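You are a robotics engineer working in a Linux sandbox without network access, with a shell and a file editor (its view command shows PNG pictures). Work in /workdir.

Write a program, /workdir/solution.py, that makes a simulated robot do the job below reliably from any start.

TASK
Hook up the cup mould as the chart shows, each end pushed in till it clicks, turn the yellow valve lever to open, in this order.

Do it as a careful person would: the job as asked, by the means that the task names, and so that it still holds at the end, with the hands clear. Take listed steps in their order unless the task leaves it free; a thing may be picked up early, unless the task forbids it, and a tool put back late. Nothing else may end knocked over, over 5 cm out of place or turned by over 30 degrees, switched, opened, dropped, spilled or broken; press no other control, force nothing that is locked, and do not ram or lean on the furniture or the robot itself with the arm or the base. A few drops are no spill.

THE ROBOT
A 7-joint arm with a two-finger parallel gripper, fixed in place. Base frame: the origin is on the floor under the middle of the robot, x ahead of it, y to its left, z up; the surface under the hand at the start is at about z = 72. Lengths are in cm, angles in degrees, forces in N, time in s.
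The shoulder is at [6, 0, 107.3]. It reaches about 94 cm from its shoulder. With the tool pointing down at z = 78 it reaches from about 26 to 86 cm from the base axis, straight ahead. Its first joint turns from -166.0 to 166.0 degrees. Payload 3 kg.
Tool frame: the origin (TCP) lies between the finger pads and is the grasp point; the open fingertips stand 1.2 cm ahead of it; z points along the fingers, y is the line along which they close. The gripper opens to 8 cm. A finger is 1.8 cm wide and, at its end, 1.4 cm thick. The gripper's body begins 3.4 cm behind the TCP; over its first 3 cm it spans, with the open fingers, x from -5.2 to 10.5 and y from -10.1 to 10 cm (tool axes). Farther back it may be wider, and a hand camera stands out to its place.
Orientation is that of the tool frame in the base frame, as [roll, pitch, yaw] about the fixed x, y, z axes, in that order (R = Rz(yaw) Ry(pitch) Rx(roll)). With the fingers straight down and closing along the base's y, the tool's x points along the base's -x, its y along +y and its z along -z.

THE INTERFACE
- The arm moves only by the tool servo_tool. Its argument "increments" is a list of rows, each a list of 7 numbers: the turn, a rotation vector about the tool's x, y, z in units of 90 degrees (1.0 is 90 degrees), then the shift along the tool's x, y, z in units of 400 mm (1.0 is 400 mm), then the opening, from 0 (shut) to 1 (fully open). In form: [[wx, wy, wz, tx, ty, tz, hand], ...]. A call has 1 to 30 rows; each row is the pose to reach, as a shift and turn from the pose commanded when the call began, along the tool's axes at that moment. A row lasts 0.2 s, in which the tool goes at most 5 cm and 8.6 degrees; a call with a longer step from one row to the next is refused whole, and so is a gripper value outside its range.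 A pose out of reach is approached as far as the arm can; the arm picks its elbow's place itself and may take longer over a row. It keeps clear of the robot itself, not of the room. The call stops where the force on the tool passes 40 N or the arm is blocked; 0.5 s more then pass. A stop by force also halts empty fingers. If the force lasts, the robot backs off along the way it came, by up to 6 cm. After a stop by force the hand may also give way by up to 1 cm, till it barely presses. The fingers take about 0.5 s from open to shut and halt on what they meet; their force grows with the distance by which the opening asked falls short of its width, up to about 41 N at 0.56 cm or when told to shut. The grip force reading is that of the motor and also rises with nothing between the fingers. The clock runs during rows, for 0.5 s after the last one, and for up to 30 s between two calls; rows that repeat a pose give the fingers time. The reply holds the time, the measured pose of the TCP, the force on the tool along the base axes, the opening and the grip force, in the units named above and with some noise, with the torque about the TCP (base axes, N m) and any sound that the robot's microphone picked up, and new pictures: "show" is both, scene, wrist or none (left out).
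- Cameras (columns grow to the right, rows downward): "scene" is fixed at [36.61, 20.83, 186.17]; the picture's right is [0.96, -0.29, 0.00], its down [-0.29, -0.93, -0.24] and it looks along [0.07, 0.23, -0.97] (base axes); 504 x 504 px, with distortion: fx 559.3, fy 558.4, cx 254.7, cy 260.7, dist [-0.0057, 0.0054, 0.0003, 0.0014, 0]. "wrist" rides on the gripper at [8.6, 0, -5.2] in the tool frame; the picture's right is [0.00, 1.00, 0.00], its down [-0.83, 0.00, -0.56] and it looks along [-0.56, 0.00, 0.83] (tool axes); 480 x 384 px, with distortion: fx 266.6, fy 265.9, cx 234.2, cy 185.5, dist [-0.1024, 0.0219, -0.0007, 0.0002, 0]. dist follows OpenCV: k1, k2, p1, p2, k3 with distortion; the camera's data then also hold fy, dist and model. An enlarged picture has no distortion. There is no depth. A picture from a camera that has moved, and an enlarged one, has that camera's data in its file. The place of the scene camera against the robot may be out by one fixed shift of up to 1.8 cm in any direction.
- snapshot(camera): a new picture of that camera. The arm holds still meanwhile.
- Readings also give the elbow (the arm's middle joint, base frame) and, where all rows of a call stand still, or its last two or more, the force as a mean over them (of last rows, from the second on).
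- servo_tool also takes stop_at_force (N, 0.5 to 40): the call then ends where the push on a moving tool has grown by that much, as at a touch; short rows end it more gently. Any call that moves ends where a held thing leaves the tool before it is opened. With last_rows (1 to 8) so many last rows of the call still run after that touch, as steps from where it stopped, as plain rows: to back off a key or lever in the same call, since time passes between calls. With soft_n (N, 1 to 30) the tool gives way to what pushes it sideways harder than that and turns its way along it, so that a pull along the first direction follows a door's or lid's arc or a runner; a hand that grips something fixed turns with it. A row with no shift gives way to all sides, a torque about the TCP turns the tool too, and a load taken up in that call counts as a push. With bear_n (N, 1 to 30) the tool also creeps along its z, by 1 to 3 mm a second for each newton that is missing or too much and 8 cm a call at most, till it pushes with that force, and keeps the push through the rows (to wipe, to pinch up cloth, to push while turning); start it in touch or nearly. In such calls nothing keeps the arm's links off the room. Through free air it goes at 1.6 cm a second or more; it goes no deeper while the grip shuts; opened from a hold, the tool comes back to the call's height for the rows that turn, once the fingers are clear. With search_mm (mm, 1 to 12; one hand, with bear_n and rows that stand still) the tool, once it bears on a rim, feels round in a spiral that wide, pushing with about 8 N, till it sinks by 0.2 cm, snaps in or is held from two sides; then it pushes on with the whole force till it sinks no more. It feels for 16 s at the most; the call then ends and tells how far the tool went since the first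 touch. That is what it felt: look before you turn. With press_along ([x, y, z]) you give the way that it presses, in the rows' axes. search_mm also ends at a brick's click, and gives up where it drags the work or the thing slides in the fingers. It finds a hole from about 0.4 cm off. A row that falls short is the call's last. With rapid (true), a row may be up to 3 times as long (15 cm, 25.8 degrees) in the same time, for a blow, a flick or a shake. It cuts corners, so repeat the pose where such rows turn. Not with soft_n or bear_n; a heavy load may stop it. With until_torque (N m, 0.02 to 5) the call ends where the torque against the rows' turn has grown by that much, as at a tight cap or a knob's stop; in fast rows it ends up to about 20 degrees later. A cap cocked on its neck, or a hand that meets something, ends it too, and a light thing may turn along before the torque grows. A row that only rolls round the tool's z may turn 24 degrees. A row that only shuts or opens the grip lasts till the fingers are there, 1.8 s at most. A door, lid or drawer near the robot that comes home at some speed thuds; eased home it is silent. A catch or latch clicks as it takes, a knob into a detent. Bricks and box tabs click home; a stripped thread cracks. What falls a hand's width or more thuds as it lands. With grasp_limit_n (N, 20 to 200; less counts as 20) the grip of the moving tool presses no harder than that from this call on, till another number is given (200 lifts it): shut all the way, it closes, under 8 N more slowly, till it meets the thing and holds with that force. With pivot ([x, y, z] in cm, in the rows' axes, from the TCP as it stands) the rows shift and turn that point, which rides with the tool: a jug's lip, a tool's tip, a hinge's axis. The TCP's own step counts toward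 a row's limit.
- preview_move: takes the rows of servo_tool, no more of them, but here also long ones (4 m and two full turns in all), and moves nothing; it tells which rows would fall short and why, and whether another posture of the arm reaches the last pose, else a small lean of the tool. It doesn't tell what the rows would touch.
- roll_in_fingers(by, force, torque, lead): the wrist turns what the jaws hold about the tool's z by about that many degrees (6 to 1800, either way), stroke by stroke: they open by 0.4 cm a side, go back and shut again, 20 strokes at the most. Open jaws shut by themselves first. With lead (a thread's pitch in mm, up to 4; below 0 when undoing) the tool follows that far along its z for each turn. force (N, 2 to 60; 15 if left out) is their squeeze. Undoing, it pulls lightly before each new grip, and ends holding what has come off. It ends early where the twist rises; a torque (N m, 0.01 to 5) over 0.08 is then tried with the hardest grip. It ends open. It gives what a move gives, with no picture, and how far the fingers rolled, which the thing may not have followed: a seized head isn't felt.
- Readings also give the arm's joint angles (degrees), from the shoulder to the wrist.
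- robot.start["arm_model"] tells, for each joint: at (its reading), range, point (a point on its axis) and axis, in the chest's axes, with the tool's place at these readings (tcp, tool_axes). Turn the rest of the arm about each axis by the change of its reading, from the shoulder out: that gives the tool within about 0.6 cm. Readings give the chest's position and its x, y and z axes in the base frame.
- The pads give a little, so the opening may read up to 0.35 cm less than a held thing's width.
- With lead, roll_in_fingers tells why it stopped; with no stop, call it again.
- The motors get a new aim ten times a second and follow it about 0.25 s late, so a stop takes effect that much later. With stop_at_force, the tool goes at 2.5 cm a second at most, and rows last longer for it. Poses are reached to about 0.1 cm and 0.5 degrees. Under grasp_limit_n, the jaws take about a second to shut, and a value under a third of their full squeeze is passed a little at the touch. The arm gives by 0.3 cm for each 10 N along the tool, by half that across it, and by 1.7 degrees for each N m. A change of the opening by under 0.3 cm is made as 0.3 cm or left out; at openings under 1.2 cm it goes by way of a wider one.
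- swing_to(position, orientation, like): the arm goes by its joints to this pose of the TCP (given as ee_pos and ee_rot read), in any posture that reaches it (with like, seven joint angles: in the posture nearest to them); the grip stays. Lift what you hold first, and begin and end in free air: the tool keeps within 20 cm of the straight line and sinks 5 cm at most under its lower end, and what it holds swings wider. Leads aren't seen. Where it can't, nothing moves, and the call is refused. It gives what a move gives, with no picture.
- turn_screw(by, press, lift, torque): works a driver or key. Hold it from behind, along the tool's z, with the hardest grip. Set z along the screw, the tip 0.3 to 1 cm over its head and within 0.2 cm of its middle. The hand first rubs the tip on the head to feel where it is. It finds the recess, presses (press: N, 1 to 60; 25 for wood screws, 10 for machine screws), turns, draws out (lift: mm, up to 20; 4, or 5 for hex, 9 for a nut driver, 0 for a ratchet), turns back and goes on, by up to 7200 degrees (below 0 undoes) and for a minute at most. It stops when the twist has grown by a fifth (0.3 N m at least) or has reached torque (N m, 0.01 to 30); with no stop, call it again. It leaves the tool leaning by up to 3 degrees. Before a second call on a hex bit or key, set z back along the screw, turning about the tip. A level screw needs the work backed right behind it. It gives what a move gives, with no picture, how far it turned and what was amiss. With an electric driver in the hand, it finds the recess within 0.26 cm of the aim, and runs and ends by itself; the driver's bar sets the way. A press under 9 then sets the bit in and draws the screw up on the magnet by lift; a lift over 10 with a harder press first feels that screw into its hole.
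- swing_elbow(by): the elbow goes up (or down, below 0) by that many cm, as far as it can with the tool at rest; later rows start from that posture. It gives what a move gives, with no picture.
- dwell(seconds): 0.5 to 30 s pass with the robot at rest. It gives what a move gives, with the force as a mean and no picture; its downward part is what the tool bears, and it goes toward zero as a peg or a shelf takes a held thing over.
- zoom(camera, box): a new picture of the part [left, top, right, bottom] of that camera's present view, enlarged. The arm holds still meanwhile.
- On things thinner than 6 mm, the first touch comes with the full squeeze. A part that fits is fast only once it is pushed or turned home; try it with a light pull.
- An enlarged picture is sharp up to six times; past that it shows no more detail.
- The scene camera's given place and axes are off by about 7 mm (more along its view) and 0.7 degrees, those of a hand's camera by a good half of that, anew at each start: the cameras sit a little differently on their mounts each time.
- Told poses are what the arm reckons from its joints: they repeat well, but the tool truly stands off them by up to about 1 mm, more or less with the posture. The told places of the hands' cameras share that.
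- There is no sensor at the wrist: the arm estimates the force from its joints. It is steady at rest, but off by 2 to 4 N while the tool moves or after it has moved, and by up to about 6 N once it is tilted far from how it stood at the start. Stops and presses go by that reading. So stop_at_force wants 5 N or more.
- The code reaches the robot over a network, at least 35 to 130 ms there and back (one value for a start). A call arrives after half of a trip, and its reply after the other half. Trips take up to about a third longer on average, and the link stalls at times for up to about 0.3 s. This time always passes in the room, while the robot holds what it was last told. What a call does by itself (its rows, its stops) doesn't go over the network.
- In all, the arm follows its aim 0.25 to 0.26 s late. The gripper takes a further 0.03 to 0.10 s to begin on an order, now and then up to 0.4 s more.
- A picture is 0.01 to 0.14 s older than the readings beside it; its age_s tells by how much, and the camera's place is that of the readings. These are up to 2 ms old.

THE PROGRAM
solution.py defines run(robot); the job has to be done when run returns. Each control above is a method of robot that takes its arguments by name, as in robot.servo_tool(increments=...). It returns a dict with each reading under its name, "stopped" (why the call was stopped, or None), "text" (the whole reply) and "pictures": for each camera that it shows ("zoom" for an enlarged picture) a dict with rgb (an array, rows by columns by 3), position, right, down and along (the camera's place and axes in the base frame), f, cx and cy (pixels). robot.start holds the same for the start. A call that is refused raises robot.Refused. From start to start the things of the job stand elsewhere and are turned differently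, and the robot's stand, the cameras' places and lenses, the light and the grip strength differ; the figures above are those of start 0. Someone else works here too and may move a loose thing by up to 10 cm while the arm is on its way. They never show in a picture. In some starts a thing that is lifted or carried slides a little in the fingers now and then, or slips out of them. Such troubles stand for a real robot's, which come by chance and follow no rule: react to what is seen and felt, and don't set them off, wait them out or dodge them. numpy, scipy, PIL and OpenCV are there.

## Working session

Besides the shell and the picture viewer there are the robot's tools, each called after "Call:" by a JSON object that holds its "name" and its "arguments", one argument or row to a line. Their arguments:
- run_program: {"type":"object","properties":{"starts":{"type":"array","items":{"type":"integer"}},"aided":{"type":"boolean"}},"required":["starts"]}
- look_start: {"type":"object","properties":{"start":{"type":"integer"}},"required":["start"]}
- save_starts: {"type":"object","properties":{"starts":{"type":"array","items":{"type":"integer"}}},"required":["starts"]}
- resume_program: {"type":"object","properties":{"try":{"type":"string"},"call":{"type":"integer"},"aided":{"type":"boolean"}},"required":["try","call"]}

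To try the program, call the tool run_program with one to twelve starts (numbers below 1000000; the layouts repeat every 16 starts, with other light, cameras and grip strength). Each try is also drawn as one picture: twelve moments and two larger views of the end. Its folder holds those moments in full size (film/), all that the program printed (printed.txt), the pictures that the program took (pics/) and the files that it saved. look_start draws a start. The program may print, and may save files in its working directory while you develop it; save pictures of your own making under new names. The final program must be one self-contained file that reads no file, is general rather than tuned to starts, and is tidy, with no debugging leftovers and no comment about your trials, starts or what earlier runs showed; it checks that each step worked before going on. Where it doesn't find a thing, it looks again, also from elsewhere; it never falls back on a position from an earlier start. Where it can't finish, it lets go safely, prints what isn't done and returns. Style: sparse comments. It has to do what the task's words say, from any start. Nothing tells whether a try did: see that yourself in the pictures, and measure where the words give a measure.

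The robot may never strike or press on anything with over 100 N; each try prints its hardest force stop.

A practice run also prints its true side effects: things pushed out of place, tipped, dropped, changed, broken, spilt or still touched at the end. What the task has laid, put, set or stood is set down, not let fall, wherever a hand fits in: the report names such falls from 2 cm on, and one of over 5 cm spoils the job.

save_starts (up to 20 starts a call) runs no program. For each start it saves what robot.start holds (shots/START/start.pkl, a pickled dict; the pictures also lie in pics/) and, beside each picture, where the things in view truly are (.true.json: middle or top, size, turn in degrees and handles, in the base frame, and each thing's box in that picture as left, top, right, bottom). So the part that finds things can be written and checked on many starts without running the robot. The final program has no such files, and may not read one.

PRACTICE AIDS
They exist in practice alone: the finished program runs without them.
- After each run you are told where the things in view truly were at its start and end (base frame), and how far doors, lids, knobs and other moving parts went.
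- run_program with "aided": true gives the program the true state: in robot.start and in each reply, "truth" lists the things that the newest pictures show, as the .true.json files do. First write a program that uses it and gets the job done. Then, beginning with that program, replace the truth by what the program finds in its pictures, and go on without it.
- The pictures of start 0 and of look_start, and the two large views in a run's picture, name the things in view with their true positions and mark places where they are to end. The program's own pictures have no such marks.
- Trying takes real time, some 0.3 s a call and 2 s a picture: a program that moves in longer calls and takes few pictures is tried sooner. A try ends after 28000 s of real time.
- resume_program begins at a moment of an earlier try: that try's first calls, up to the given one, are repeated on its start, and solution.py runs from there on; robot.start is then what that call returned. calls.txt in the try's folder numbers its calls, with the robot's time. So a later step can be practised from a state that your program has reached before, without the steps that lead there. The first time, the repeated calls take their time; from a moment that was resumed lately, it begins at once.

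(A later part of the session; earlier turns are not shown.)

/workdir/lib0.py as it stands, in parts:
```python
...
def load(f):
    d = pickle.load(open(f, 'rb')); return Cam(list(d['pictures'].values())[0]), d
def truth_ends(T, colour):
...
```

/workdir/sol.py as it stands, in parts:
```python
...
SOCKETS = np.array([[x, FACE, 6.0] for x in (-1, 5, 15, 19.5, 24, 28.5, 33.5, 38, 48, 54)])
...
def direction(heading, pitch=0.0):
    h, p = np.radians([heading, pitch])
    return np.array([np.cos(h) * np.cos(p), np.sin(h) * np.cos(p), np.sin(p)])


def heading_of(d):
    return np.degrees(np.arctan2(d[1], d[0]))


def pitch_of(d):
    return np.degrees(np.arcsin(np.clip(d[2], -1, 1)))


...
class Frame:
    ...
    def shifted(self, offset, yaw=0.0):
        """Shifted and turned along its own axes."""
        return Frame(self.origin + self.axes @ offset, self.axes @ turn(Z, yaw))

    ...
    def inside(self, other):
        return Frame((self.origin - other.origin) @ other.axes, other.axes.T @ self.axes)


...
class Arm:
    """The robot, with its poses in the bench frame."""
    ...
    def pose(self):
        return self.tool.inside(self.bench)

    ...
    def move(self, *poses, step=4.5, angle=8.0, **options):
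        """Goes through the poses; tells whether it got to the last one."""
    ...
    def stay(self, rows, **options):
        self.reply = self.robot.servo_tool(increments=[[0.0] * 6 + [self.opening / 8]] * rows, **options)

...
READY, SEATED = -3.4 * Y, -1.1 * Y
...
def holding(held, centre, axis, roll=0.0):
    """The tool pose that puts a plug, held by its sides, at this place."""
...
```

```bash
cd /workdir && cat src/f_job.py dev.py build.sh
```

```text
# The job

# Each loop is made after those that it is to lie over.
ORDER = ("black", "red", "blue", "green", "orange")


class Job:
    def __init__(self, robot):
        self.arm = Arm(robot, Frame(np.array([20, 0, TABLE_HEIGHT]), np.eye(3)))
        self.mount = self.white = None
        self.sockets = {}
        self.filled = set()
        self.shifts = dict.fromkeys(ORDER, 0)
        self.valve_open = False

    # Looking

    def look(self, frame=None):
        view = View(self.arm.picture(), frame or self.arm.bench, self.mount)
        view.maps = colour_maps(view.rgb, self.white)
        return view

    def look_from(self, place, heading, tilt):
        self.arm.travel(upright(place, heading, tilt), 8.0)
        return self.look()

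    def find_bench(self):
        arm = self.arm
        base, home = arm.bench, arm.pose
        for swing in (0, -35, 35, -70, 70):
            arm.bench = base
            about = turn(Z, swing)
            arm.move(Frame(arm.shoulder + about @ (home.origin - arm.shoulder), about @ home.axes))
            for camera in ("scene", "wrist"):
                bench, score = match_bench(arm.picture(camera), base, 90, range(0, 360, 2), 0.5)
                if score > 0.45 and self.measure_bench(bench):
                    return
        raise Trouble("the mould wasn't found")

    def measure_bench(self, rough):
        arm = self.arm
        arm.bench = rough
        arm.move(upright((26, -17, 31), 90, 35))
        pictures = [arm.picture()]
        arm.bench, score = match_bench(pictures[0], rough, 6, np.arange(-4, 4.1, 0.5), 0.2)
        if score < 0.35:
            return False
        for place, heading, tilt in (((12, -12, 14), 50, 0), ((26, -14, 14), 90, 20), ((40, -12, 14), 130, 0)):
            arm.move(upright(place, heading, tilt))
            pictures.append(arm.picture())
        fit = calibrate(pictures, arm.bench)
        if fit is None:
            arm.move(arm.pose.raised(20))
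            return False
        arm.bench, self.mount = fit
        views = [View(picture, *fit) for picture in pictures]
        self.white = table_colour(views[1:])
        self.read_sockets(views[0])
        return True

    def read_sockets(self, view):
        others = (self.look_from((x, y, 30), 90, 38) for x, y in ((26, -14), (22, -20), (30, -18)))
        colours = next(filter(None, map(read_chart, itertools.chain([view], others))), None)
        if colours is None:
            raise Trouble("the chart couldn't be read")
        self.sockets = {colour: [k for k, c in enumerate(colours) if c == colour] for colour in ORDER}

    def anchor(self, colour):
        return next((SOCKETS[k] for k in self.sockets[colour] if k in self.filled), None)

    def done(self, colour):
        return self.filled.issuperset(self.sockets[colour])

    def survey(self, attempt):
        """The lines that still have a plug on the table, and the views of them."""
        shift = (0, 5, -5)[attempt % 3]
        stations = sorted((-5, 26, 57), reverse=self.arm.pose.origin[0] > 26)
        views = [self.look_from((x + shift, -18, 26), 90, -10) for x in stations]
        table = lattice((TABLE_LEFT + 1, EDGE, 0.85), (TABLE_RIGHT - 1, 6, 0.85), 0.4)
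        table = table[(table[:, 1] < FACE - 0.8) | (table[:, 0] < BOXES[0][0] - 3) | (table[:, 0] > BOXES[2][1] + 3)]
        lines = {}
        for colour in itertools.filterfalse(self.done, ORDER):
            anchor = self.anchor(colour)
            plugs = find_plugs(colour, views, table, [0], 2 if anchor is None else 1, lying(1.5))
            if plugs and anchor is not None:
                lines[colour] = Line(colour, plugs, np.linspace(plugs[0].at(-3), plugs[0].at(-12), 30))
            elif plugs:
                if len(plugs) < 2 or np.linalg.norm(plugs[0].centre - plugs[1].centre) > LENGTH[colour] + 3:
                    plugs = [plugs[0], Plug(plugs[0].at(-LENGTH[colour]), -plugs[0].axis)]
                lines[colour] = Line(colour, plugs, trace(colour, views, *plugs))
        return lines, views

    def find_hanging(self, colour, attempt):
        """The free plug of a line that springs out from its socket and over the table's edge."""
        x = self.anchor(colour)[0]
        reach, height = ((7, 5), (10, 8), (5, 3))[attempt % 3]
        views = [self.look_from((x - side * reach, EDGE - 2.5, height), 90 - 45 * side, 0) for side in (1, -1)]
        space = lattice((x - 14, EDGE - 13, -17), (x + 14, EDGE + 2, 3), 0.5)
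        space = space[views[0].shows(space) & views[1].shows(space) & ((space[:, 1] < EDGE) | (space[:, 2] > 0))]
        plugs = find_plugs(colour, views, space, range(-75, 1, 15))
        return ({colour: Line(colour, plugs, np.zeros((0, 3)))} if plugs else {}), views

    def look_in_hand(self, colour, held):
        """Where the plug now lies in the fingers."""
        view = self.look(self.arm.tool)

        def between_pads(plug, trust=0.6):
            return np.r_[6 * plug.centre[1], 12 * plug.axis[1],
                         trust * (plug.centre - held.centre), 2 * trust * (plug.axis - held.axis)]

        seen = fit_plug(colour, [view], held, between_pads)
        return seen if seen.score > 0.55 else held

    # Handling

    def room(self, lines, without, also=None):
        """The obstacles for a grasp on one line; also names a line to count as hooked up."""
        loops = [self.sockets[c] for c in ORDER if self.done(c) or c == also]
        filled = self.filled.union(*loops)
        return Room(filled, loops, [line for c, line in lines.items() if c not in (without, also)])

    def take(self, colour, plug, grasp, views):
        """Looks at the plug once more from close by and grips it."""
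        arm = self.arm
        if not arm.travel(grasp.pose.shifted(-7 * Z), 8.0):
            raise Trouble(f"the hand didn't get over the {colour} plug")
        view = self.look()
        prior = None if hangs(plug) else lying(0.5)
        alone = fit_plug(colour, [view], plug, lambda p: 0.7 * (p.centre - plug.centre))
        if alone.score < 0.6 or np.linalg.norm(alone.centre - plug.centre) > 1.0:
            raise Trouble(f"the {colour} plug is no longer where it was")
        seen = fit_plug(colour, views + [view], alone, prior)
        if not hangs(plug) and seen.centre[2] < 1.02 and abs(seen.axis[2]) < 0.1:
            seen = fit_plug(colour, views + [view], seen, lying(30))
        grasp = grasp.on(seen, plug)
        arm.opening = grasp.opening
        arm.move(grasp.pose.shifted(-4 * Z), step=1.0)
        arrived = arm.move(grasp.pose, step=0.5, stop_at_force=10)
        if arrived or np.linalg.norm(arm.pose.origin - grasp.pose.origin) < 0.25:
            arm.grip(0.0)
            if 2.4 < arm.width < 3.8 if abs(grasp.held.axis[1]) > 0.5 else 1.4 < arm.width < 1.9:
                return seen, grasp
        self.let_go(grasp.opening)
        raise Trouble(f"the {colour} plug wasn't gripped")

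    def let_go(self, opening):
        self.arm.grip(opening)
        self.arm.move(self.arm.pose.shifted(-4 * Z), step=1.5)

    def carry(self, way, **pace):
        arrived = self.arm.move(*way, **pace)
        if self.arm.width < 1.2:
            self.arm.grip(2.7)
            raise Trouble("a plug slipped out of the fingers")
        return arrived

    def shift(self, line, lines, views, first):
        """Lays a plug down where it can be taken by its sides, off the lines that come before it."""
        colour, anchor = line.colour, self.anchor(line.colour)
        self.shifts[colour] += 1
        now = self.room(lines, colour)
        later = self.room(lines, colour, also=first if first != colour else None)
        plans = []
        for plug in line.plugs:
            grasps = sorted(now.grasps(plug, (side_grasps, end_grasps)), key=lambda g: g.cost) if plug.score else []
            places = new_places(line, plug, now, ORDER[:ORDER.index(colour)], anchor, self.arm.shoulder)
            fitting = (place for place in places if grasps
                       and later.offers(Plug(place[1], turn(Z, place[2]) @ plug.axis), (side_grasps,), 0.6))
            for (cost, spot, angle), grasp in itertools.product(itertools.islice(fitting, 3), grasps[:6]):
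                goal = Plug(spot, turn(Z, angle) @ direction(heading_of(plug.axis)))
                if now.admits(grasp.on(goal, plug).pose, grasp.opening):
                    plans.append((cost + grasp.cost + 30 * now.in_loop(plug.centre), plug, grasp, goal))
        for _, plug, grasp, goal in sorted(plans, key=lambda plan: plan[0])[:12]:
            down = grasp.on(goal, plug).pose.raised(0.1)
            if self.arm.reaches([grasp.pose.raised(7), grasp.pose, down.raised(7), down]):
                _, grasp = self.take(colour, plug, grasp, views)
                self.carry([grasp.pose.shifted(-2 * Z), grasp.pose.raised(6), down.raised(6), down.raised(2)], step=2.5)
                self.arm.move(down, step=0.5, stop_at_force=10)
                return self.let_go(grasp.opening)
        raise Trouble(f"there is no way to move the {colour} line")

    def in_the_way(self, colour, lines, views):
        """A line that lies on this one, or that its loop would shut in."""
        for other in lines.values():
            if other.colour == colour or self.shifts[other.colour] >= 2 or self.anchor(other.colour) is not None:
                continue
            room = self.room(lines, other.colour, also=colour)
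            if lies_on(other, lines[colour], views) or not any(
                    room.offers(plug, (side_grasps, end_grasps)) for plug in other.plugs):
                return other
        return None

    def plan_plugging(self, line, lines, socket):
        """The best plug, grasp and way to the socket that the arm can follow, or None."""
        colour, anchor = line.colour, self.anchor(line.colour)
        room, bare = self.room(lines, colour), self.room({}, colour)
        plans = []
        for plug in line.plugs:
            for grasp in room.grasps(plug, (side_grasps,)) if plug.score else ():
                seated = holding(grasp.held, socket + SEATED, Y)
                swing = self.arm.coordinates(seated)[5] - self.arm.coordinates(grasp.pose)[5]
                if anchor is None:
                    cost = abs(swing) / 40 + abs(plug.centre[0] - socket[0]) / 15
                else:
                    wanted = -90 + 180 * np.sign(socket[0] - anchor[0]) - wrap(heading_of(plug.axis), -90)
                    cost = 20 * (abs(swing - wanted) > 150)
                if bare.admits(seated, 2.6) and not (room.in_loop(plug.centre) and self.shifts[colour] < 2):
                    plans.append((cost + grasp.cost, plug, grasp, seated))
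        for _, plug, grasp, seated in sorted(plans, key=lambda plan: plan[0])[:30]:
            way = self.way_to(colour, plug, grasp, socket)
            hover = grasp.pose.shifted(-7 * Z)
            if self.arm.reaches([hover.raised(7), hover, grasp.pose.shifted(0.5 * Z), *way, seated.shifted(Z)]):
                return plug, grasp
        return None

    def way_to(self, colour, plug, grasp, socket):
        anchor = self.anchor(colour)
        rest = first_way(colour, grasp, socket) if anchor is None else second_way(colour, grasp, plug, anchor, socket)
        return [grasp.pose.shifted(-2 * Z)] + rest

    def push_home(self, colour, held, socket):
        """Pushes the held plug in; tells whether it clicked."""
        arm = self.arm
        for lift in (0.0, 0.4, -0.4, 0.0):
            held = self.look_in_hand(colour, held)
            self.carry([holding(held, socket + READY + lift * Z, Y)], step=1.0, angle=4)
            for force, search in ((26, {"search_mm": 5}), (30, {})):
                arm.stay(10, bear_n=force, press_along=arm.pose.axes[1].tolist(), **search)
                pose = arm.pose
                missing = (socket + SEATED - pose.origin - pose.axes @ held.centre)[1]
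                if "snap" in arm.reply["text"] and missing < 0.6:
                    return True
                if missing > 1.0:
                    break
            if missing < 0.3 and not arm.move(Frame(pose.origin - 1.5 * Y, pose.axes), step=0.3, stop_at_force=8):
                return arm.width > 1.2
            self.carry([holding(held, socket + READY, Y)], step=0.7)
        return False

    def plug_in(self, colour, k, attempt):
        """One go at filling a socket: either plugs an end in or moves a line to make that possible."""
        socket, anchor = SOCKETS[k], self.anchor(colour)
        searches = [lambda: self.survey(attempt)]
        if anchor is not None:
            searches.insert(int(colour in LEADS), lambda: self.find_hanging(colour, attempt))
        for search in searches:
            lines, views = search()
            if colour in lines:
                break
        else:
            raise Trouble(f"no free {colour} plug was found")
        other = self.in_the_way(colour, lines, views) if anchor is None else None
        plan = None if other else self.plan_plugging(lines[colour], lines, socket)
        if plan is None:
            return self.shift(other or lines[colour], lines, views, colour)
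        plug, grasp = self.take(colour, *plan, views)
        way = self.way_to(colour, plug, grasp, socket)
        if self.carry(way, step=3.5, angle=7) and self.push_home(colour, grasp.held, socket):
            self.filled.add(k)
            return self.let_go(2.7)
        nearest = np.argmin([np.linalg.norm(pose.origin - self.arm.pose.origin) for pose in way])
        self.carry(way[nearest::-1], step=3.5, angle=7)
        self.arm.move(grasp.pose, step=0.5, stop_at_force=10)
        self.let_go(grasp.opening)
        raise Trouble(f"the {colour} plug didn't go in")

    def hook_up(self, colour):
        for k in self.sockets[colour][::1 if colour in HOSES else -1]:
            for attempt in range(9):
                if k in self.filled:
                    break
                try:
                    self.plug_in(colour, k, attempt)
                except Trouble as trouble:
                    print(f"again: {trouble}")
            if k not in self.filled:
                return

    def check_plugs(self):
        """Looks at every socket and counts as empty those without their plug home."""
        views = [self.look_from((x, -7, 16), 90, -5) for x in (46, 33, 20, 7)]
        for colour, k in [(c, k) for c in ORDER for k in self.sockets[c] if k in self.filled]:
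            home = Plug(SOCKETS[k] + SEATED, Y)

            def in_socket(plug):
                return np.r_[3 * (plug.centre - home.centre)[::2], 6 * (plug.axis - Y)]

            seen = fit_plug(colour, views, home, in_socket)
            if seen.score < 0.4 or seen.centre[1] < home.centre[1] - 0.6:
                self.filled.remove(k)

    def lever_angle(self):
        views = [self.look_from((x, -8, 20), 90, 5) for x in (6, -2)]
        angles = np.arange(-20, 111)
        bars = np.array([[r * direction(angle) + 10.9 * Z for r in np.linspace(2, 4.2, 8)] for angle in angles])
        cover = ndimage.gaussian_filter1d(np.min([view.pick(view.maps["brass"], bars) for view in views], 0).mean(1), 6)
        if cover.max() < 0.3:
            raise Trouble("the valve lever wasn't found")
        return angles[cover.argmax()]

    def open_valve(self):
        """Pushes the lever round to its stop with the shut fingers."""
        arm = self.arm

        def beside(angle):
            push = direction(angle + 90)
            stand_off = 0.6 + 1.6 * abs(push[0]) + 0.9 * abs(push[1])
            return upright(3.4 * direction(angle) - stand_off * push + [0, -0.45, 10.6], 90, 22)

        for further in (0, 0, 6, 12):
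            angle = self.lever_angle()
            if angle > 83 and further:
                break
            arm.travel(beside(angle - 15).raised(4), 0.0)
            arm.move(beside(angle - 15), step=0.5, stop_at_force=10)
            arm.move(*map(beside, np.linspace(angle, 103 + further, 12)), step=0.5, stop_at_force=18)
            arm.move(beside(80), beside(80).raised(5), step=1.0)
            if self.lever_angle() > 83:
                self.valve_open = True
                return


def run(robot):
    job = Job(robot)
    try:
        job.find_bench()
        for _ in range(2):
            for colour in ORDER:
                job.hook_up(colour)
            job.check_plugs()
            if len(job.filled) == len(SOCKETS):
                job.open_valve()
                break
    except (Trouble, robot.Refused) as trouble:
        print(f"stopped: {trouble}")
    arm = job.arm
    if arm.opening == 0:
        job.let_go(4.4)
    arm.move(arm.pose.raised(max(25 - arm.pose.origin[2], 0)))
    missing = [colour for colour in ORDER if not job.sockets or not job.done(colour)]
    if missing:
        print(f"not hooked up: {', '.join(missing)}")
    print("all hooked up and the valve is open" if job.valve_open else "the valve isn't open")
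"""Development wrapper: logs steps, compares with the truth when aided, saves views."""
import sys, pickle, time, traceback
sys.path.insert(0, '/workdir')
import numpy as np, cv2
import sol
from sol import *
from lib0 import truth_ends
np.set_printoptions(precision=2, suppress=True, linewidth=200)
LOG = []; S = {}
def log(*a):
    LOG.append(' '.join(str(x) for x in a))
    with open('log.txt', 'a') as f: f.write(LOG[-1] + '\n')
def ps(p): return '%s h%.0f p%.0f s%.2f' % (p.centre, heading_of(p.axis), pitch_of(p.axis), p.score)
def err(colour, p, frame):
    try: E = truth_ends(S['truth'], colour)
    except Exception: return ''
    if not E: return ''
    c, d = min([((c - frame.origin) @ frame.axes, d @ frame.axes) for c, d in E], key=lambda e: np.linalg.norm(e[0] - p.centre))
    return 'ERR mm %s deg %.0f' % (np.round((p.centre - c) * 10).astype(int), np.degrees(np.arccos(min(1, d @ p.axis))))
class Spy:
    def __init__(s, r): s.r = r; s.start = r.start; s.Refused = r.Refused; s.n = 0
    def __getattr__(s, name):
        def call(**kw):
            rep = getattr(s.r, name)(**kw); s.n += 1
            if name == 'preview_move':
                if 'short' in rep['text']: log('   preview', len(kw['increments']), rep['text'][17:130])
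                return rep
            if rep.get('truth'): S['truth'] = rep['truth']
            if name != 'snapshot':
                heard = [l for l in rep['text'].split('\n') if 'heard' in l or 'reach' in l]
                if rep['stopped'] or heard: log('   #%d' % s.n, name, {k: v for k, v in kw.items() if k not in ('increments', 'press_along')}, (rep['stopped'] or '')[:110], heard, 'F', rep['ft_force'], 'w', rep['gripper_width'], 'q', np.round(rep['joint angles']).astype(int).tolist())
            return rep
        return call
def wrap_(cls, name, after):
    f = getattr(cls, name)
    def g(self, *a, **k):
        try: r = f(self, *a, **k)
        except Trouble as e: log('  TROUBLE in', name, e); raise
        after(self, r, *a, **k); return r
    setattr(cls, name, g)
def keep(job, name, obj):
    pickle.dump((obj, job.arm.bench, S.get('truth'), job.filled, job.sockets, job.arm.shoulder), open('%03d_%s.pkl' % (job.arm.robot.n, name), 'wb'))
def slim(views):
    out = []
    for v in views:
        w = View.__new__(View); w.__dict__ = {k: x for k, x in v.__dict__.items() if k != 'maps'}; out.append(w)
    return out
def on_lines(name):
    def f(job, r, *a):
        log('#%d t%.0f' % (job.arm.robot.n, job.arm.reply['clock']), name, '; '.join(c + ' ' + ' '.join('(%.0f,%.0f,%.1f|%.0f|%.1f)' % (*p.centre, heading_of(p.axis), p.score) for p in l.plugs) for c, l in r[0].items()),
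            *([ps(l.plugs[0]) + err(c, l.plugs[0], job.arm.bench) for c, l in r[0].items()] if name == 'hanging' else []))
        keep(job, name, (r[0], slim(r[1]), job.white))
    return f
wrap_(Job, 'survey', on_lines('survey')); wrap_(Job, 'find_hanging', on_lines('hanging'))
wrap_(Job, 'take', lambda j, r, c, p, g, v: log('  #%d took' % j.arm.robot.n, c, ps(r[0]), err(c, r[0], j.arm.bench), 'held', g.held.axis, 'tool z', g.pose.axes[:, 2], 'w', j.arm.width, 'q', np.round(j.arm.reply['joint angles']).astype(int).tolist()))
_look = Job.look
def look(self, frame=None):
    S['view'] = _look(self, frame); return S['view']
Job.look = look
def in_hand(j, r, c, h):
    log('  #%d in hand' % j.arm.robot.n, r.centre - h.centre, r.axis - h.axis, 's%.2f' % r.score, 'fit', err(c, r, j.arm.tool), '| prior', err(c, h, j.arm.tool))
    keep(j, 'hand', (c, h, slim([S['view']]), j.white, j.arm.tool))
wrap_(Job, 'look_in_hand', in_hand)
wrap_(Job, 'push_home', lambda j, r, c, h, s: log('  #%d push' % j.arm.robot.n, c, s[0], r, 'off', j.arm.pose.origin + j.arm.pose.axes @ h.centre - s - SEATED))
wrap_(Job, 'shift', lambda j, r, l, ls, v, f: log('  shifted', l.colour, 'for', f, 'to', j.arm.pose.origin))
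wrap_(Job, 'carry', lambda *a, **k: None); wrap_(Job, 'plug_in', lambda *a, **k: None)
wrap_(Job, 'check_plugs', lambda j, r: log('#%d check' % j.arm.robot.n, sorted(j.filled)))
wrap_(Job, 'lever_angle', lambda j, r: log('#%d lever' % j.arm.robot.n, r))
wrap_(Job, 'measure_bench', lambda j, r, b: log('#%d bench' % j.arm.robot.n, r, j.arm.bench.origin, j.mount, 'shoulder', j.arm.shoulder, j.sockets))
_fit = sol.fit_plug
def fit(colour, views, guess, prior=None):
    r = _fit(colour, views, guess, prior)
    if prior and prior.__name__ == 'in_socket': log('  seat', colour, ps(r))
    return r
sol.fit_plug = fit
def run(robot):
    sol.run(Spy(robot))
#!/bin/bash
cd /workdir && cat src/[a-z]_*.py > sol.py
```

```bash
cd /workdir && ls runs | tail -8; ls runs/014_start11 | head -60; cut -c1-260 runs/014_start11/log.txt | head -90
```

```text
010_start5
010_start6
010_start7
011_start11
012_start11
013_start1
014_start11
015_start11
016_survey.pkl
033_survey.pkl
042_hand.pkl
051_hanging.pkl
060_hand.pkl
065_hand.pkl
078_survey.pkl
087_hand.pkl
096_hanging.pkl
105_hand.pkl
110_hand.pkl
114_hand.pkl
125_survey.pkl
134_hand.pkl
143_hanging.pkl
152_hand.pkl
163_survey.pkl
177_survey.pkl
191_survey.pkl
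205_survey.pkl
219_survey.pkl
233_survey.pkl
247_survey.pkl
261_survey.pkl
275_survey.pkl
289_survey.pkl
298_hand.pkl
309_survey.pkl
326_survey.pkl
340_survey.pkl
354_survey.pkl
362_hand.pkl
379_hanging.pkl
385_survey.pkl
400_hanging.pkl
407_hanging.pkl
411_hanging.pkl
415_hanging.pkl
422_hanging.pkl
428_survey.pkl
432_hanging.pkl
441_hand.pkl
446_hand.pkl
451_hand.pkl
456_hand.pkl
470_hanging.pkl
477_hanging.pkl
486_hand.pkl
491_hand.pkl
496_hand.pkl
501_hand.pkl
517_survey.pkl
534_survey.pkl
540_survey.pkl
546_survey.pkl
552_survey.pkl
558_survey.pkl
564_survey.pkl
570_survey.pkl
576_survey.pkl
#10 bench True [35.74 70.52 71.96] [-0.05 -0.04  0.66 -0.15  0.08  0.29] shoulder [ 28.85 -70.89  35.34] {'black': [3, 5], 'red': [1, 4], 'blue': [0, 2], 'green': [7, 8], 'orange': [6, 9]}
#16 t25 survey black (8,-9,0.8|-179|2.5) (34,-9,1.0|-0|2.4); red (-15,-13,0.8|176|3.7) (18,-15,0.8|-3|3.4); blue (22,-21,0.8|-1|3.5) (-11,-21,0.8|179|3.5); green (62,-13,0.8|3|3.4) (34,-15,0.9|-178|2.7); orange (71,-16,0.8|8|3.1) (36,-20,0.9|-173|2.5)
  #22 took black [ 7.73 -9.43  0.85] h-178 p-0 s0.67 ERR mm [ 0 -1 -1] deg 3 held [0. 1. 0.] tool z [ 0.04  0.26 -0.97] w 2.67 q [57, 44, 5, 111, -32, 12, 43]
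  shifted black for black to [-8.76 -9.91  6.44]
#33 t52 survey black (17,-9,0.8|-1|2.5) (-9,-8,0.8|179|2.5); red (-15,-13,0.8|175|3.7) (18,-15,0.8|-4|3.4); blue (-11,-21,0.8|179|3.4) (22,-21,0.8|-0|3.3); green (62,-13,0.8|3|3.6) (34,-15,0.8|-176|3.3); orange (37,-20,0.8|-173|2.4) (71,-16,2.3|7|0.0)
  #39 took black [-9.09 -8.4   0.85] h179 p-0 s0.77 ERR mm [0 0 0] deg 1 held [-1.    0.    0.03] tool z [-0.02  0.   -1.  ] w 1.58 q [60, 62, 21, 77, -24, 45, -46]
  #42 in hand [ 0.08  0.01 -0.03] [ 0.   -0.01  0.04] s0.82 fit ERR mm [1 0 0] deg 3 | prior ERR mm [1 0 0] deg 0
   #44 servo_tool {'bear_n': 26, 'search_mm': 5} stopped in row 10: it sank and bears again, or is held from two sides; the commanded pose is now the measured  ['heard: snap'] F [-1.1, -0.6, -0.5] w 1.58 q [45, 43, 8, 101, -11, 35, 15]
  #44 push black 19.5 True off [ 0.05 -0.09  0.02]
#51 t89 hanging black (19,-30,-2.2|-88|2.4) [ 19.1  -29.6   -2.23] h-88 p-30 s2.41ERR mm [-5  3 -4] deg 2
  #57 took black [ 19.61 -29.79  -1.83] h-90 p-32 s0.89 ERR mm [0 0 0] deg 1 held [0.93 0.   0.37] tool z [-0.    0.14 -0.99] w 1.58 q [67, 36, -14, 148, -28, -16, 39]
  #60 in hand [ 0.06 -0.01 -0.11] [ 0.04  0.01 -0.11] s0.81 fit ERR mm [ 1 -1 -1] deg 7 | prior ERR mm [ 1 -1  0] deg 2
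   #62 servo_tool {'bear_n': 26, 'search_mm': 5} stopped in row 10: it sank and bears again, or is held from two sides; the commanded pose is now the measured  [] F [-0.4, -0.7, -0.3] w 1.58 q [11, 46, 33, 109, -57, 24, -142]
  #65 in hand [ 6.17 -0.01 -2.6 ] [ 0.01 -0.01 -0.03] s0.57 fit ERR mm [ 63  -1 -26] deg 7 | prior ERR mm [ 1 -1  0] deg 6
  #69 push black 28.5 True off [-0.53 -1.78 -3.32]
#78 t167 survey red (-15,-13,0.8|175|3.4) (18,-15,0.8|-3|3.4); blue (22,-21,0.8|-1|3.5) (-11,-20,0.8|179|3.5); green (59,-13,0.8|19|3.6) (32,-23,0.8|-162|2.4); orange (71,-16,0.8|8|3.3) (37,-22,0.8|-162|2.8)
  #84 took red [-15.47 -12.68   0.85] h176 p-0 s0.88 ERR mm [0 0 0] deg 1 held [-0.98  0.    0.21] tool z [-0.2   0.02 -0.98] w 1.58 q [49, 68, 39, 82, -43, 38, -31]
  #87 in hand [-0.04  0.03 -0.03] [-0.   -0.01 -0.01] s0.98 fit ERR mm [0 1 0] deg 1 | prior ERR mm [0 0 0] deg 0
   #89 servo_tool {'bear_n': 26, 'search_mm': 5} stopped in row 10: it sank and bears again, or is held from two sides; the commanded pose is now the measured  ['heard: snap'] F [-4.4, -2.4, 0.7] w 1.58 q [40, 50, 27, 96, -44, 34, 48]
  #89 push red 5.0 True off [ 0.04 -0.03  0.07]
#96 t206 hanging red (5,-33,-8.0|-89|4.2) [  5.28 -33.31  -7.97] h-89 p-58 s4.17ERR mm [0 0 1] deg 1
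  #102 took red [  5.27 -33.32  -8.  ] h-89 p-58 s1.00 ERR mm [0 0 1] deg 1 held [0.93 0.   0.37] tool z [-0.01  0.59 -0.81] w 1.58 q [1, 85, 52, 140, -156, 73, 115]
  #105 in hand [-0.13  0.01  0.22] [ 0.02  0.01 -0.07] s0.89 fit ERR mm [-2  0  2] deg 4 | prior ERR mm [-1  0  0] deg 2
   #107 servo_tool {'bear_n': 26, 'search_mm': 5} stopped in row 10: it sank and bears again, or is held from two sides; the commanded pose is now the measured  [] F [-0.9, 0.1, -0.1] w 1.58 q [-14, 81, 72, 108, -100, 59, -128]
  #110 in hand [-0.79 -0.02  0.4 ] [-0.02 -0.    0.05] s0.80 fit ERR mm [-10   0   6] deg 1 | prior ERR mm [-2  0  2] deg 3
  #114 in hand [ 0.2   0.02 -0.11] [-0.    0.    0.01] s0.96 fit ERR mm [-8  0  5] deg 2 | prior ERR mm [-10  -1   6] deg 2
   #116 servo_tool {'bear_n': 26, 'search_mm': 5} stopped in row 10: it sank and bears again, or is held from two sides; the commanded pose is now the measured  ['heard: snap'] F [-1.5, -2.2, 0.4] w 1.58 q [-12, 77, 68, 108, -102, 52, -124]
  #116 push red 24.0 True off [ 0.05 -0.1   0.12]
#125 t285 survey blue (-11,-21,0.8|179|3.5) (22,-21,0.8|-1|3.1); green (59,-13,0.8|19|3.7) (32,-23,0.8|-162|2.9); orange (71,-16,0.8|8|3.2) (37,-22,0.8|-162|2.9)
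  #131 took blue [-11.06 -20.5    0.85] h179 p-0 s0.85 ERR mm [-1  0  0] deg 3 held [-0.98  0.    0.21] tool z [-0.25  0.   -0.97] w 1.58 q [22, 82, 66, 102, -84, 53, -14]
  #134 in hand [-0.1   0.05  0.05] [-0.01 -0.   -0.07] s0.95 fit ERR mm [-2  0  1] deg 2 | prior ERR mm [-1  0  0] deg 5
   #136 servo_tool {'bear_n': 26, 'search_mm': 5} stopped in row 10: it sank and bears again, or is held from two sides; the commanded pose is now the measured  ['heard: snap'] F [-1.9, -1.0, -0.6] w 1.58 q [28, 71, 58, 83, -70, 59, 58]
  #136 push blue -1.0 True off [0.05 0.03 0.05]
#143 t324 hanging blue (-1,-33,-6.9|-91|3.5) [ -0.78 -33.09  -6.89] h-91 p-54 s3.50ERR mm [-1  0  1] deg 1
  #149 took blue [ -0.76 -33.09  -6.92] h-90 p-54 s0.99 ERR mm [-1  0  0] deg 1 held [0.93 0.   0.37] tool z [ 0.01  0.53 -0.85] w 1.58 q [13, 83, 56, 134, -142, 74, 118]
  #152 in hand [-0.08 -0.    0.18] [ 0.03  0.01 -0.09] s0.94 fit ERR mm [-1  0  2] deg 1 | prior ERR mm [0 0 1] deg 5
   #154 servo_tool {'bear_n': 26, 'search_mm': 5} stopped in row 10: it sank and bears again, or is held from two sides; the commanded pose is now the measured  ['heard: snap'] F [3.6, 8.3, -2.9] w 1.58 q [-3, 82, 73, 103, -100, 63, -122]
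  #154 push blue 15.0 True off [ 0.04 -0.26  0.09]
#163 t368 survey green (59,-13,0.8|19|3.6) (32,-23,0.8|-161|2.7); orange (71,-16,0.8|8|3.1) (37,-22,0.8|-162|3.0)
   #168 servo_tool {'stop_at_force': 10} stopped in row 8: the force on the tool changed by as much as was asked; the commanded pose now lies on the ro [] F [1.2, -0.1, 3.0] w 2.67 q [-40, 82, 70, 127, -84, 64, -71]
  TROUBLE in take the green plug wasn't gripped
  TROUBLE in plug_in the green plug wasn't gripped
#177 t391 survey green (32,-23,0.9|-161|3.9) (59,-13,0.8|20|3.0); orange (37,-22,0.8|-162|3.0) (71,-16,0.8|7|2.3)
   #182 servo_tool {'stop_at_force': 10} stopped in row 9: the force on the tool changed by as much as was asked; the commanded pose now lies on the ro [] F [-0.4, 1.2, 1.4] w 2.76 q [-39, 80, 69, 127, -83, 63, -71]
  TROUBLE in take the green plug wasn't gripped
  TROUBLE in plug_in the green plug wasn't gripped
#191 t413 survey green (59,-13,0.8|20|3.4) (32,-23,0.8|-161|2.9); orange (37,-22,0.8|-162|3.4) (71,-16,0.8|8|3.1)
   #196 servo_tool {'stop_at_force': 10} stopped in row 9: the force on the tool changed by as much as was asked; the commanded pose now lies on the ro [] F [0.5, 0.7, 4.3] w 2.67 q [-39, 79, 69, 127, -82, 62, -72]
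  TROUBLE in take the green plug wasn't gripped
  TROUBLE in plug_in the green plug wasn't gripped
#205 t437 survey green (59,-13,0.8|19|3.3) (32,-23,0.8|-161|2.8); orange (37,-22,0.8|-162|2.9) (71,-16,0.8|8|2.2)
   #210 servo_tool {'stop_at_force': 10} stopped in row 9: the force on the tool changed by as much as was asked; the commanded pose now lies on the ro [] F [-0.4, -0.7, 2.0] w 2.67 q [-38, 77, 68, 127, -80, 60, -72]
  TROUBLE in take the green plug wasn't gripped
  TROUBLE in plug_in the green plug wasn't gripped
#219 t460 survey green (59,-13,0.8|20|3.4) (32,-23,0.9|-161|3.4); orange (37,-22,0.8|-162|2.8) (71,-16,0.8|7|2.5)
   #224 servo_tool {'stop_at_force': 10} stopped in row 8: the force on the tool changed by as much as was asked; the commanded pose now lies on the ro [] F [-2.5, 1.0, 3.9] w 2.7 q [-38, 76, 67, 127, -80, 59, -72]
  TROUBLE in take the green plug wasn't gripped
  TROUBLE in plug_in the green plug wasn't gripped
#233 t483 survey green (59,-13,0.8|19|3.3) (32,-23,0.8|-160|3.2); orange (71,-16,0.8|8|3.1) (37,-22,0.8|-162|3.0)
   #238 servo_tool {'stop_at_force': 10} stopped in row 9: the force on the tool changed by as much as was asked; the commanded pose now lies on the ro [] F [-1.5, 1.3, 2.9] w 2.67 q [-37, 75, 67, 127, -79, 59, -73]
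  TROUBLE in take the green plug wasn't gripped
  TROUBLE in plug_in the green plug wasn't gripped
#247 t505 survey green (59,-13,0.8|19|3.5) (32,-23,0.8|-161|2.8); orange (71,-16,0.8|8|3.1) (37,-22,0.8|-161|3.0)
   #252 servo_tool {'stop_at_force': 10} stopped in row 8: the force on the tool changed by as much as was asked; the commanded pose now lies on the ro [] F [-1.7, 0.9, 3.0] w 2.67 q [-37, 74, 66, 127, -78, 58, -73]
  TROUBLE in take the green plug wasn't gripped
  TROUBLE in plug_in the green plug wasn't gripped
#261 t527 survey green (32,-23,0.9|-160|3.8) (59,-13,0.8|20|3.5); orange (37,-22,0.8|-161|2.9) (71,-16,0.8|7|2.3)
   #266 servo_tool {'stop_at_force': 10} stopped in row 9: the force on the tool changed by as much as was asked; the commanded pose now lies on the ro [] F [0.7, 1.0, 2.9] w 2.67 q [-37, 74, 66, 127, -78, 58, -74]
  TROUBLE in take the green plug wasn't gripped
  TROUBLE in plug_in the green plug wasn't gripped
#275 t550 survey green (59,-13,0.8|20|3.4) (32,-23,0.8|-159|2.9); orange (37,-22,0.8|-161|3.5) (71,-16,0.8|8|2.9)
   #280 servo_tool {'stop_at_force': 10} stopped in row 9: the force on the tool changed by as much as was asked; the commanded pose now lies on the ro [] F [-1.3, -0.2, 1.9] w 2.76 q [-36, 73, 66, 128, -78, 57, -74]
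  TROUBLE in take the green plug wasn't gripped
  TROUBLE in plug_in the green plug wasn't gripped
#289 t572 survey green (59,-13,0.8|19|3.4) (32,-23,0.8|-159|3.0); orange (71,-16,0.8|8|3.0) (37,-22,0.8|-162|2.9)
  #295 took orange [ 70.89 -15.75   0.85] h7 p-0 s0.95 ERR mm [ 0  0 -1] deg 3 held [-0.98  0.    0.21] tool z [ 0.18  0.03 -0.98] w 1.58 q [-17, 57, 29, 92, -56, 38, 83]
  #298 in hand [-0.47  0.05  0.2 ] [-0.02 -0.   -0.1 ] s1.00 fit ERR mm [-4  0  3] deg 2 | prior ERR mm [1 0 1] deg 7
   #300 servo_tool {'bear_n': 26, 'search_mm': 5} stopped in row 10: it sank and bears again, or is held from two sides; the commanded pose is now the measured  ['heard: snap'] F [-2.0, -1.8, -0.4] w 1.58 q [-13, 61, 46, 89, -52, 48, 5]
  #300 push orange 54.0 True off [ 0.07 -0.05  0.03]
#309 t610 survey green (59,-13,0.8|19|3.5) (32,-23,0.8|-159|2.8); orange (38,-19,1.0|136|3.0)
  #315 took orange [ 38.27 -18.61   0.85] h136 p-0 s0.84 ERR mm [ 0 -1 -1] deg 4 held [0. 1. 0.] tool z [ 0.19  0.17 -0.97] w 2.7 q [5, 37, 24, 127, -80, 20, 99]
  shifted orange for orange to [ 29.78 -20.79   6.45]
#326 t637 survey green (33,-25,0.9|-150|3.7) (59,-13,0.8|22|2.9); orange (29,-20,0.9|179|3.2)
   #331 servo_tool {'stop_at_force': 10} stopped in row 9: the force on the tool changed by as much as was asked; the commanded pose now lies on the ro [] F [0.4, 0.8, 5.0] w 2.7 q [-23, 62, 57, 124, -69, 41, -52]
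  TROUBLE in take the orange plug wasn't gripped
  TROUBLE in plug_in the orange plug wasn't gripped
#340 t659 survey green (33,-26,0.9|-150|3.7) (59,-13,0.8|22|3.1); orange (29,-20,0.8|179|2.8)
   #345 servo_tool {'stop_at_force': 10} stopped in row 10: the force on the tool changed by as much as was asked; the commanded pose now lies on the r [] F [-0.8, -1.2, 2.0] w 2.67 q [-24, 64, 58, 124, -70, 42, -53]
  TROUBLE in take the orange plug wasn't gripped
  TROUBLE in plug_in the orange plug wasn't gripped
```

View /workdir/start0/pics/000_scene.png

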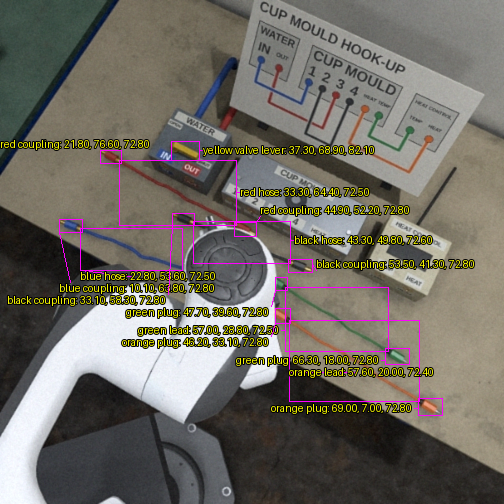

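```bash
cd /workdir && sed -n 160,170p runs/014_start11/calls.txt | cut -c1-200; cat > solution.py <<'EOF'
import sys; sys.path.insert(0,'/workdir')
import pickle, numpy as np, sol
from sol import *
np.set_printoptions(precision=2, suppress=True, linewidth=200)
def run(robot):
    bench = pickle.load(open('/workdir/runs/014_start11/163_survey.pkl','rb'))[1]
    arm = Arm(robot, bench); arm.opening = 2.7
    p0 = arm.pose
    def show(t): print(t, arm.pose.origin, arm.pose.inside(p0).origin, 'F', arm.reply['ft_force'], arm.reply['wrist_torque'], (arm.reply['stopped'] or '')[:20], np.round(arm.reply['joint angles']).astype(int).tolist())
    show('start')
    for d in (2, 3, 3.4, 3.6, 3.8, 4.0, 4.2):
        arm.move(p0.shifted(d*Z), step=0.5); arm.stay(3); show(d)
    arm.move(p0.shifted(-8*Z))
    p0 = arm.pose
    arm.reply = robot.swing_elbow(by=40); show('elbow'); print(arm.reply['text'][:300])
    arm.reply = robot.swing_elbow(by=40); show('elbow')
    p0 = p0.shifted(8*Z)
    arm.move(p0); arm.move(p0.shifted(4*Z), step=0.5, stop_at_force=10); show('guard')
EOF
```

```text
160 366.0 s servo_tool
161 366.1 s snapshot
162 368.4 s servo_tool
163 368.5 s snapshot
164 369.8 s preview_move
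165 374.2 s servo_tool
166 374.3 s snapshot
167 376.0 s servo_tool
168 378.2 s servo_tool
169 379.4 s servo_tool
170 380.8 s servo_tool
```

Call:
{"name": "resume_program", "arguments": {
  "try": "014_start11",
  "call": 167
}}

```text
start 11: the program ran to its end; ended at 406 s after 19 calls; force stops 1, the hardest at 47 N; side effects: hk black line b is still touched; picture: runs/016_start11/film.png
truly, at the start (base frame, cm): red hose middle [26.8, 59.8, 72.5]; red coupling middle [15.9, 72.5, 72.8], turned 103.0 degrees; red coupling middle [37.8, 47.0, 72.8], turned -45.0 degrees; blue hose middle [24.8, 52.0, 72.5]; blue coupling middle [13.5, 63.8, 72.8], turned -157.0 degrees; blue coupling middle [36.2, 40.3, 72.8], turned -92.0 degrees; black hose middle [44.2, 49.2, 72.6]; black coupling middle [34.6, 58.4, 72.8], turned -43.0 degrees; black coupling middle [53.8, 40.0, 72.8], turned 136.0 degrees; green lead middle [59.8, 26.6, 72.5]; green plug middle [49.2, 36.2, 72.8], turned 37.0 degrees; green plug middle [70.4, 17.1, 72.8], turned 56.0 degrees; orange lead middle [61.1, 19.9, 72.4]; orange plug middle [47.5, 30.5, 72.8], turned 49.0 degrees; orange plug middle [74.7, 9.2, 72.8], turned 58.0 degrees; yellow valve lever middle [37.3, 68.9, 82.1], turned to 0.0 degrees (shut 0.0, open 90.0)
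truly, at the end (base frame, cm): red hose middle [37.1, 51.3, 77.3]; red coupling middle [36.0, 63.5, 78.0], turned -127.0 degrees; red coupling middle [49.4, 50.2, 78.0], turned -40.0 degrees; blue hose middle [31.2, 56.3, 77.6]; blue coupling middle [31.7, 67.8, 78.0], turned -143.0 degrees; blue coupling middle [42.5, 56.1, 78.0], turned 74.0 degrees; black hose middle [41.6, 42.5, 75.0]; black coupling middle [46.2, 53.3, 77.9], turned -82.0 degrees; black coupling middle [45.8, 31.6, 72.9], turned -136.0 degrees; green lead middle [55.2, 25.6, 72.5]; green plug middle [42.4, 31.7, 72.9], turned -29.0 degrees; green plug middle [68.1, 19.4, 72.8], turned 72.0 degrees; orange lead middle [60.9, 19.5, 72.4]; orange plug middle [46.2, 28.6, 72.8], turned 63.0 degrees; orange plug middle [74.7, 9.2, 72.8], turned 112.0 degrees; yellow valve lever middle [37.3, 68.9, 82.1], turned to 0.0 degrees (shut 0.0, open 90.0)
truly, parts that move: yellow valve lever turns from 0 (shut) to 90 (open) degrees: 0 at the start, 0 to 0 on the way, 0 at the end
start [ 33.31 -22.63   5.9 ] [0. 0. 0.] F [-1.6, 2.5, 2.0] [-0.09, -0.36, -0.08]  [-42, 82, 74, 128, -82, 69, -71]
2 [ 32.98 -22.7    3.93] [ 0.06 -0.04  2.  ] F [-0.8, 2.1, 0.6] [0.09, -0.17, 0.03]  [-41, 83, 72, 128, -84, 67, -71]
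3 [ 32.71 -22.88   3.01] [-0.06  0.05  2.96] F [0.1, 2.6, 0.0] [-0.06, -0.1, -0.03]  [-41, 83, 71, 128, -85, 66, -70]
3.4 [ 32.67 -22.72   2.82] [-0.   -0.12  3.14] F [-1.1, 2.3, 4.5] [0.2, -0.27, 0.04]  [-40, 82, 70, 128, -85, 64, -71]
3.6 [ 32.52 -22.87   2.64] [-0.15 -0.02  3.36] F [-1.6, 3.2, 10.8] [0.34, -0.29, 0.0]  [-40, 82, 70, 128, -84, 64, -71]
3.8 [ 32.44 -22.81   2.53] [-0.19 -0.11  3.48] F [-4.3, 4.6, 19.1] [0.51, -0.44, 0.02]  [-40, 82, 69, 128, -85, 64, -70]
4.0 [ 32.45 -22.83   2.4 ] [-0.17 -0.08  3.61] F [-7.3, 5.1, 29.6] [0.72, -0.6, 0.04]  [-40, 82, 69, 128, -85, 64, -71]
4.2 [ 32.4  -22.68   2.62] [-0.21 -0.24  3.39] F [-1.1, 2.2, 6.2] [0.34, -0.34, -0.01]  [-40, 81, 69, 128, -85, 63, -71]
elbow [ 34.83 -22.07  13.53] [-0.02 -0.1   0.  ] F [-0.8, 0.5, 0.0] [0.2, -0.06, -0.05]  [4, 17, 31, 135, 2, 36, -121]
clock: 401.2
ee_pos: [44.75, 30.28, 85.49]
ee_rot: [179.8, 11.6, -26.7]
ft_force: [-0.8, 0.5, 0.0]
wrist_torque: [0.2, -0.06, -0.05]
gripper_width: 2.67
grip_force: 0.1
joint angles: [4.1, 17.0, 30.9, 135.1, 2.4, 36.0, -121.0]
elbow: [21.71, 5.39, 135.41]
out of reach, approached as far as the arm c
elbow [ 34.85 -22.12  13.49] [-0.01 -0.05  0.04] F [-0.9, 0.7, 0.1] [0.17, -0.09, -0.02]  [4, 17, 31, 135, 2, 36, -121]
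guard [ 32.89 -22.81   2.86] [ 0.1  -0.07  2.87] F [1.4, 0.2, 2.2] [0.2, 0.03, 0.07] stopped in row 8: th [13, 32, 22, 134, -5, 21, -116]
```

```bash
cd /workdir && sed -n 103,107p runs/014_start11/calls.txt | cut -c1-100; grep -n "def truth_ends" -A22 lib0.py; cat > solution.py <<'EOF'
import sys; sys.path.insert(0,'/workdir')
import pickle, numpy as np, sol
from sol import *
from lib0 import truth_ends
np.set_printoptions(precision=2, suppress=True, linewidth=200)
def run(robot):
    obj, bench = pickle.load(open('/workdir/runs/014_start11/105_hand.pkl','rb'))[:2]
    colour, held = obj[:2]
    arm = Arm(robot, bench); arm.opening = 0
    socket = SOCKETS[4]
    def true():
        T = robot.snapshot(camera='wrist')['truth']
        c, d = min([((c - bench.origin) @ bench.axes, d @ bench.axes) for c, d in truth_ends(T, colour)], key=lambda e: np.linalg.norm(e[0] - arm.pose.origin))
        return '%s h%.0f p%.0f' % (c - socket - SEATED, heading_of(d), pitch_of(d))
    def show(t):
        p = arm.pose
        print(t, 'off', p.origin + p.axes @ held.centre - socket - SEATED, 'F', np.array(arm.reply['ft_force']) @ bench.axes, 'snap' in arm.reply['text'], [l[:40] for l in arm.reply['text'].split('\n') if 'heard' in l], true())
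    for pitch, yaw, dz in ((0,0,0), (6,0,0), (-6,0,0), (12,0,0), (-12,0,0), (0,6,0), (0,0,0.5), (0,0,-0.5)):
        axis = direction(90 + yaw, pitch)
        tip = socket + READY + 2.5*Y + dz*Z
        arm.move(holding(held, tip - 2.5*axis, axis), step=1, angle=4); show('ready %s' % ((pitch, yaw, dz),))
        arm.stay(10, bear_n=26, press_along=arm.pose.axes[1].tolist(), search_mm=5); show('   pushed')
        p = arm.pose
        ok = arm.move(Frame(p.origin - 2.5*Y, p.axes), step=0.3); show('   pulled %s' % ok)
        if not ok: break
EOF
```

```text
103 226.1 s servo_tool
104 231.1 s servo_tool
105 231.2 s snapshot
106 232.6 s servo_tool
107 239.3 s servo_tool
89:def truth_ends(T, colour):
90-    line = [t for t in T if t['name'].startswith(colour) and 'corners' in t]
91-    out = []
92-    for t in T:
93-        if t['name'].startswith(colour) and 'size' in t:
94-            c = np.array(t['centre'], float)
95-            k = np.array(line[0]['corners'], float); k = k[np.argmin(np.linalg.norm(k - c, axis=1))]
96-            d = c - k; out.append((c, d / np.linalg.norm(d)))
97-    return out
98-def brief(tag, r):
99-    print(tag, r['clock'], r['ee_pos'], r['ee_rot'], 'F', r['ft_force'], 'T', r['wrist_torque'], 'w', r['gripper_width'], r['grip_force'], r['stopped'], [l for l in r['text'].split('\n') if not l.split(':')[0] in ('clock','ee_pos','ee_rot','ft_force','wrist_torque','gripper_width','grip_force','joint angles','elbow','chest position','chest axes',"joints allow a turn about the tool's z of")])
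100-def show_truth(T, O, F, colour):
101-    s = colour + ': '
102-    for c, d in sorted(truth_ends(T, colour), key=lambda e: e[0] @ F[:, 0]):
103-        d = F.T @ d
104-        s += ' %s head %.0f pitch %.0f |' % (np.round(F.T @ (c - O), 1), np.degrees(np.arctan2(d[1], d[0])), np.degrees(np.arcsin(d[2])))
105-    for t in T:
106-        if t['name'].startswith(colour) and 'corners' in t: s += ' mid %s' % np.round(F.T @ (np.array(t['centre']) - O), 1)
107-    print(s)
108-UP = np.array([0, 0, 1.0])
109-def unit(v): return np.asarray(v, float) / np.linalg.norm(v)
110-def grasp_R(d, tau, flip):
111-    y0 = unit(np.cross(UP, d)); n = np.cross(d, y0); t = np.radians(tau)
```

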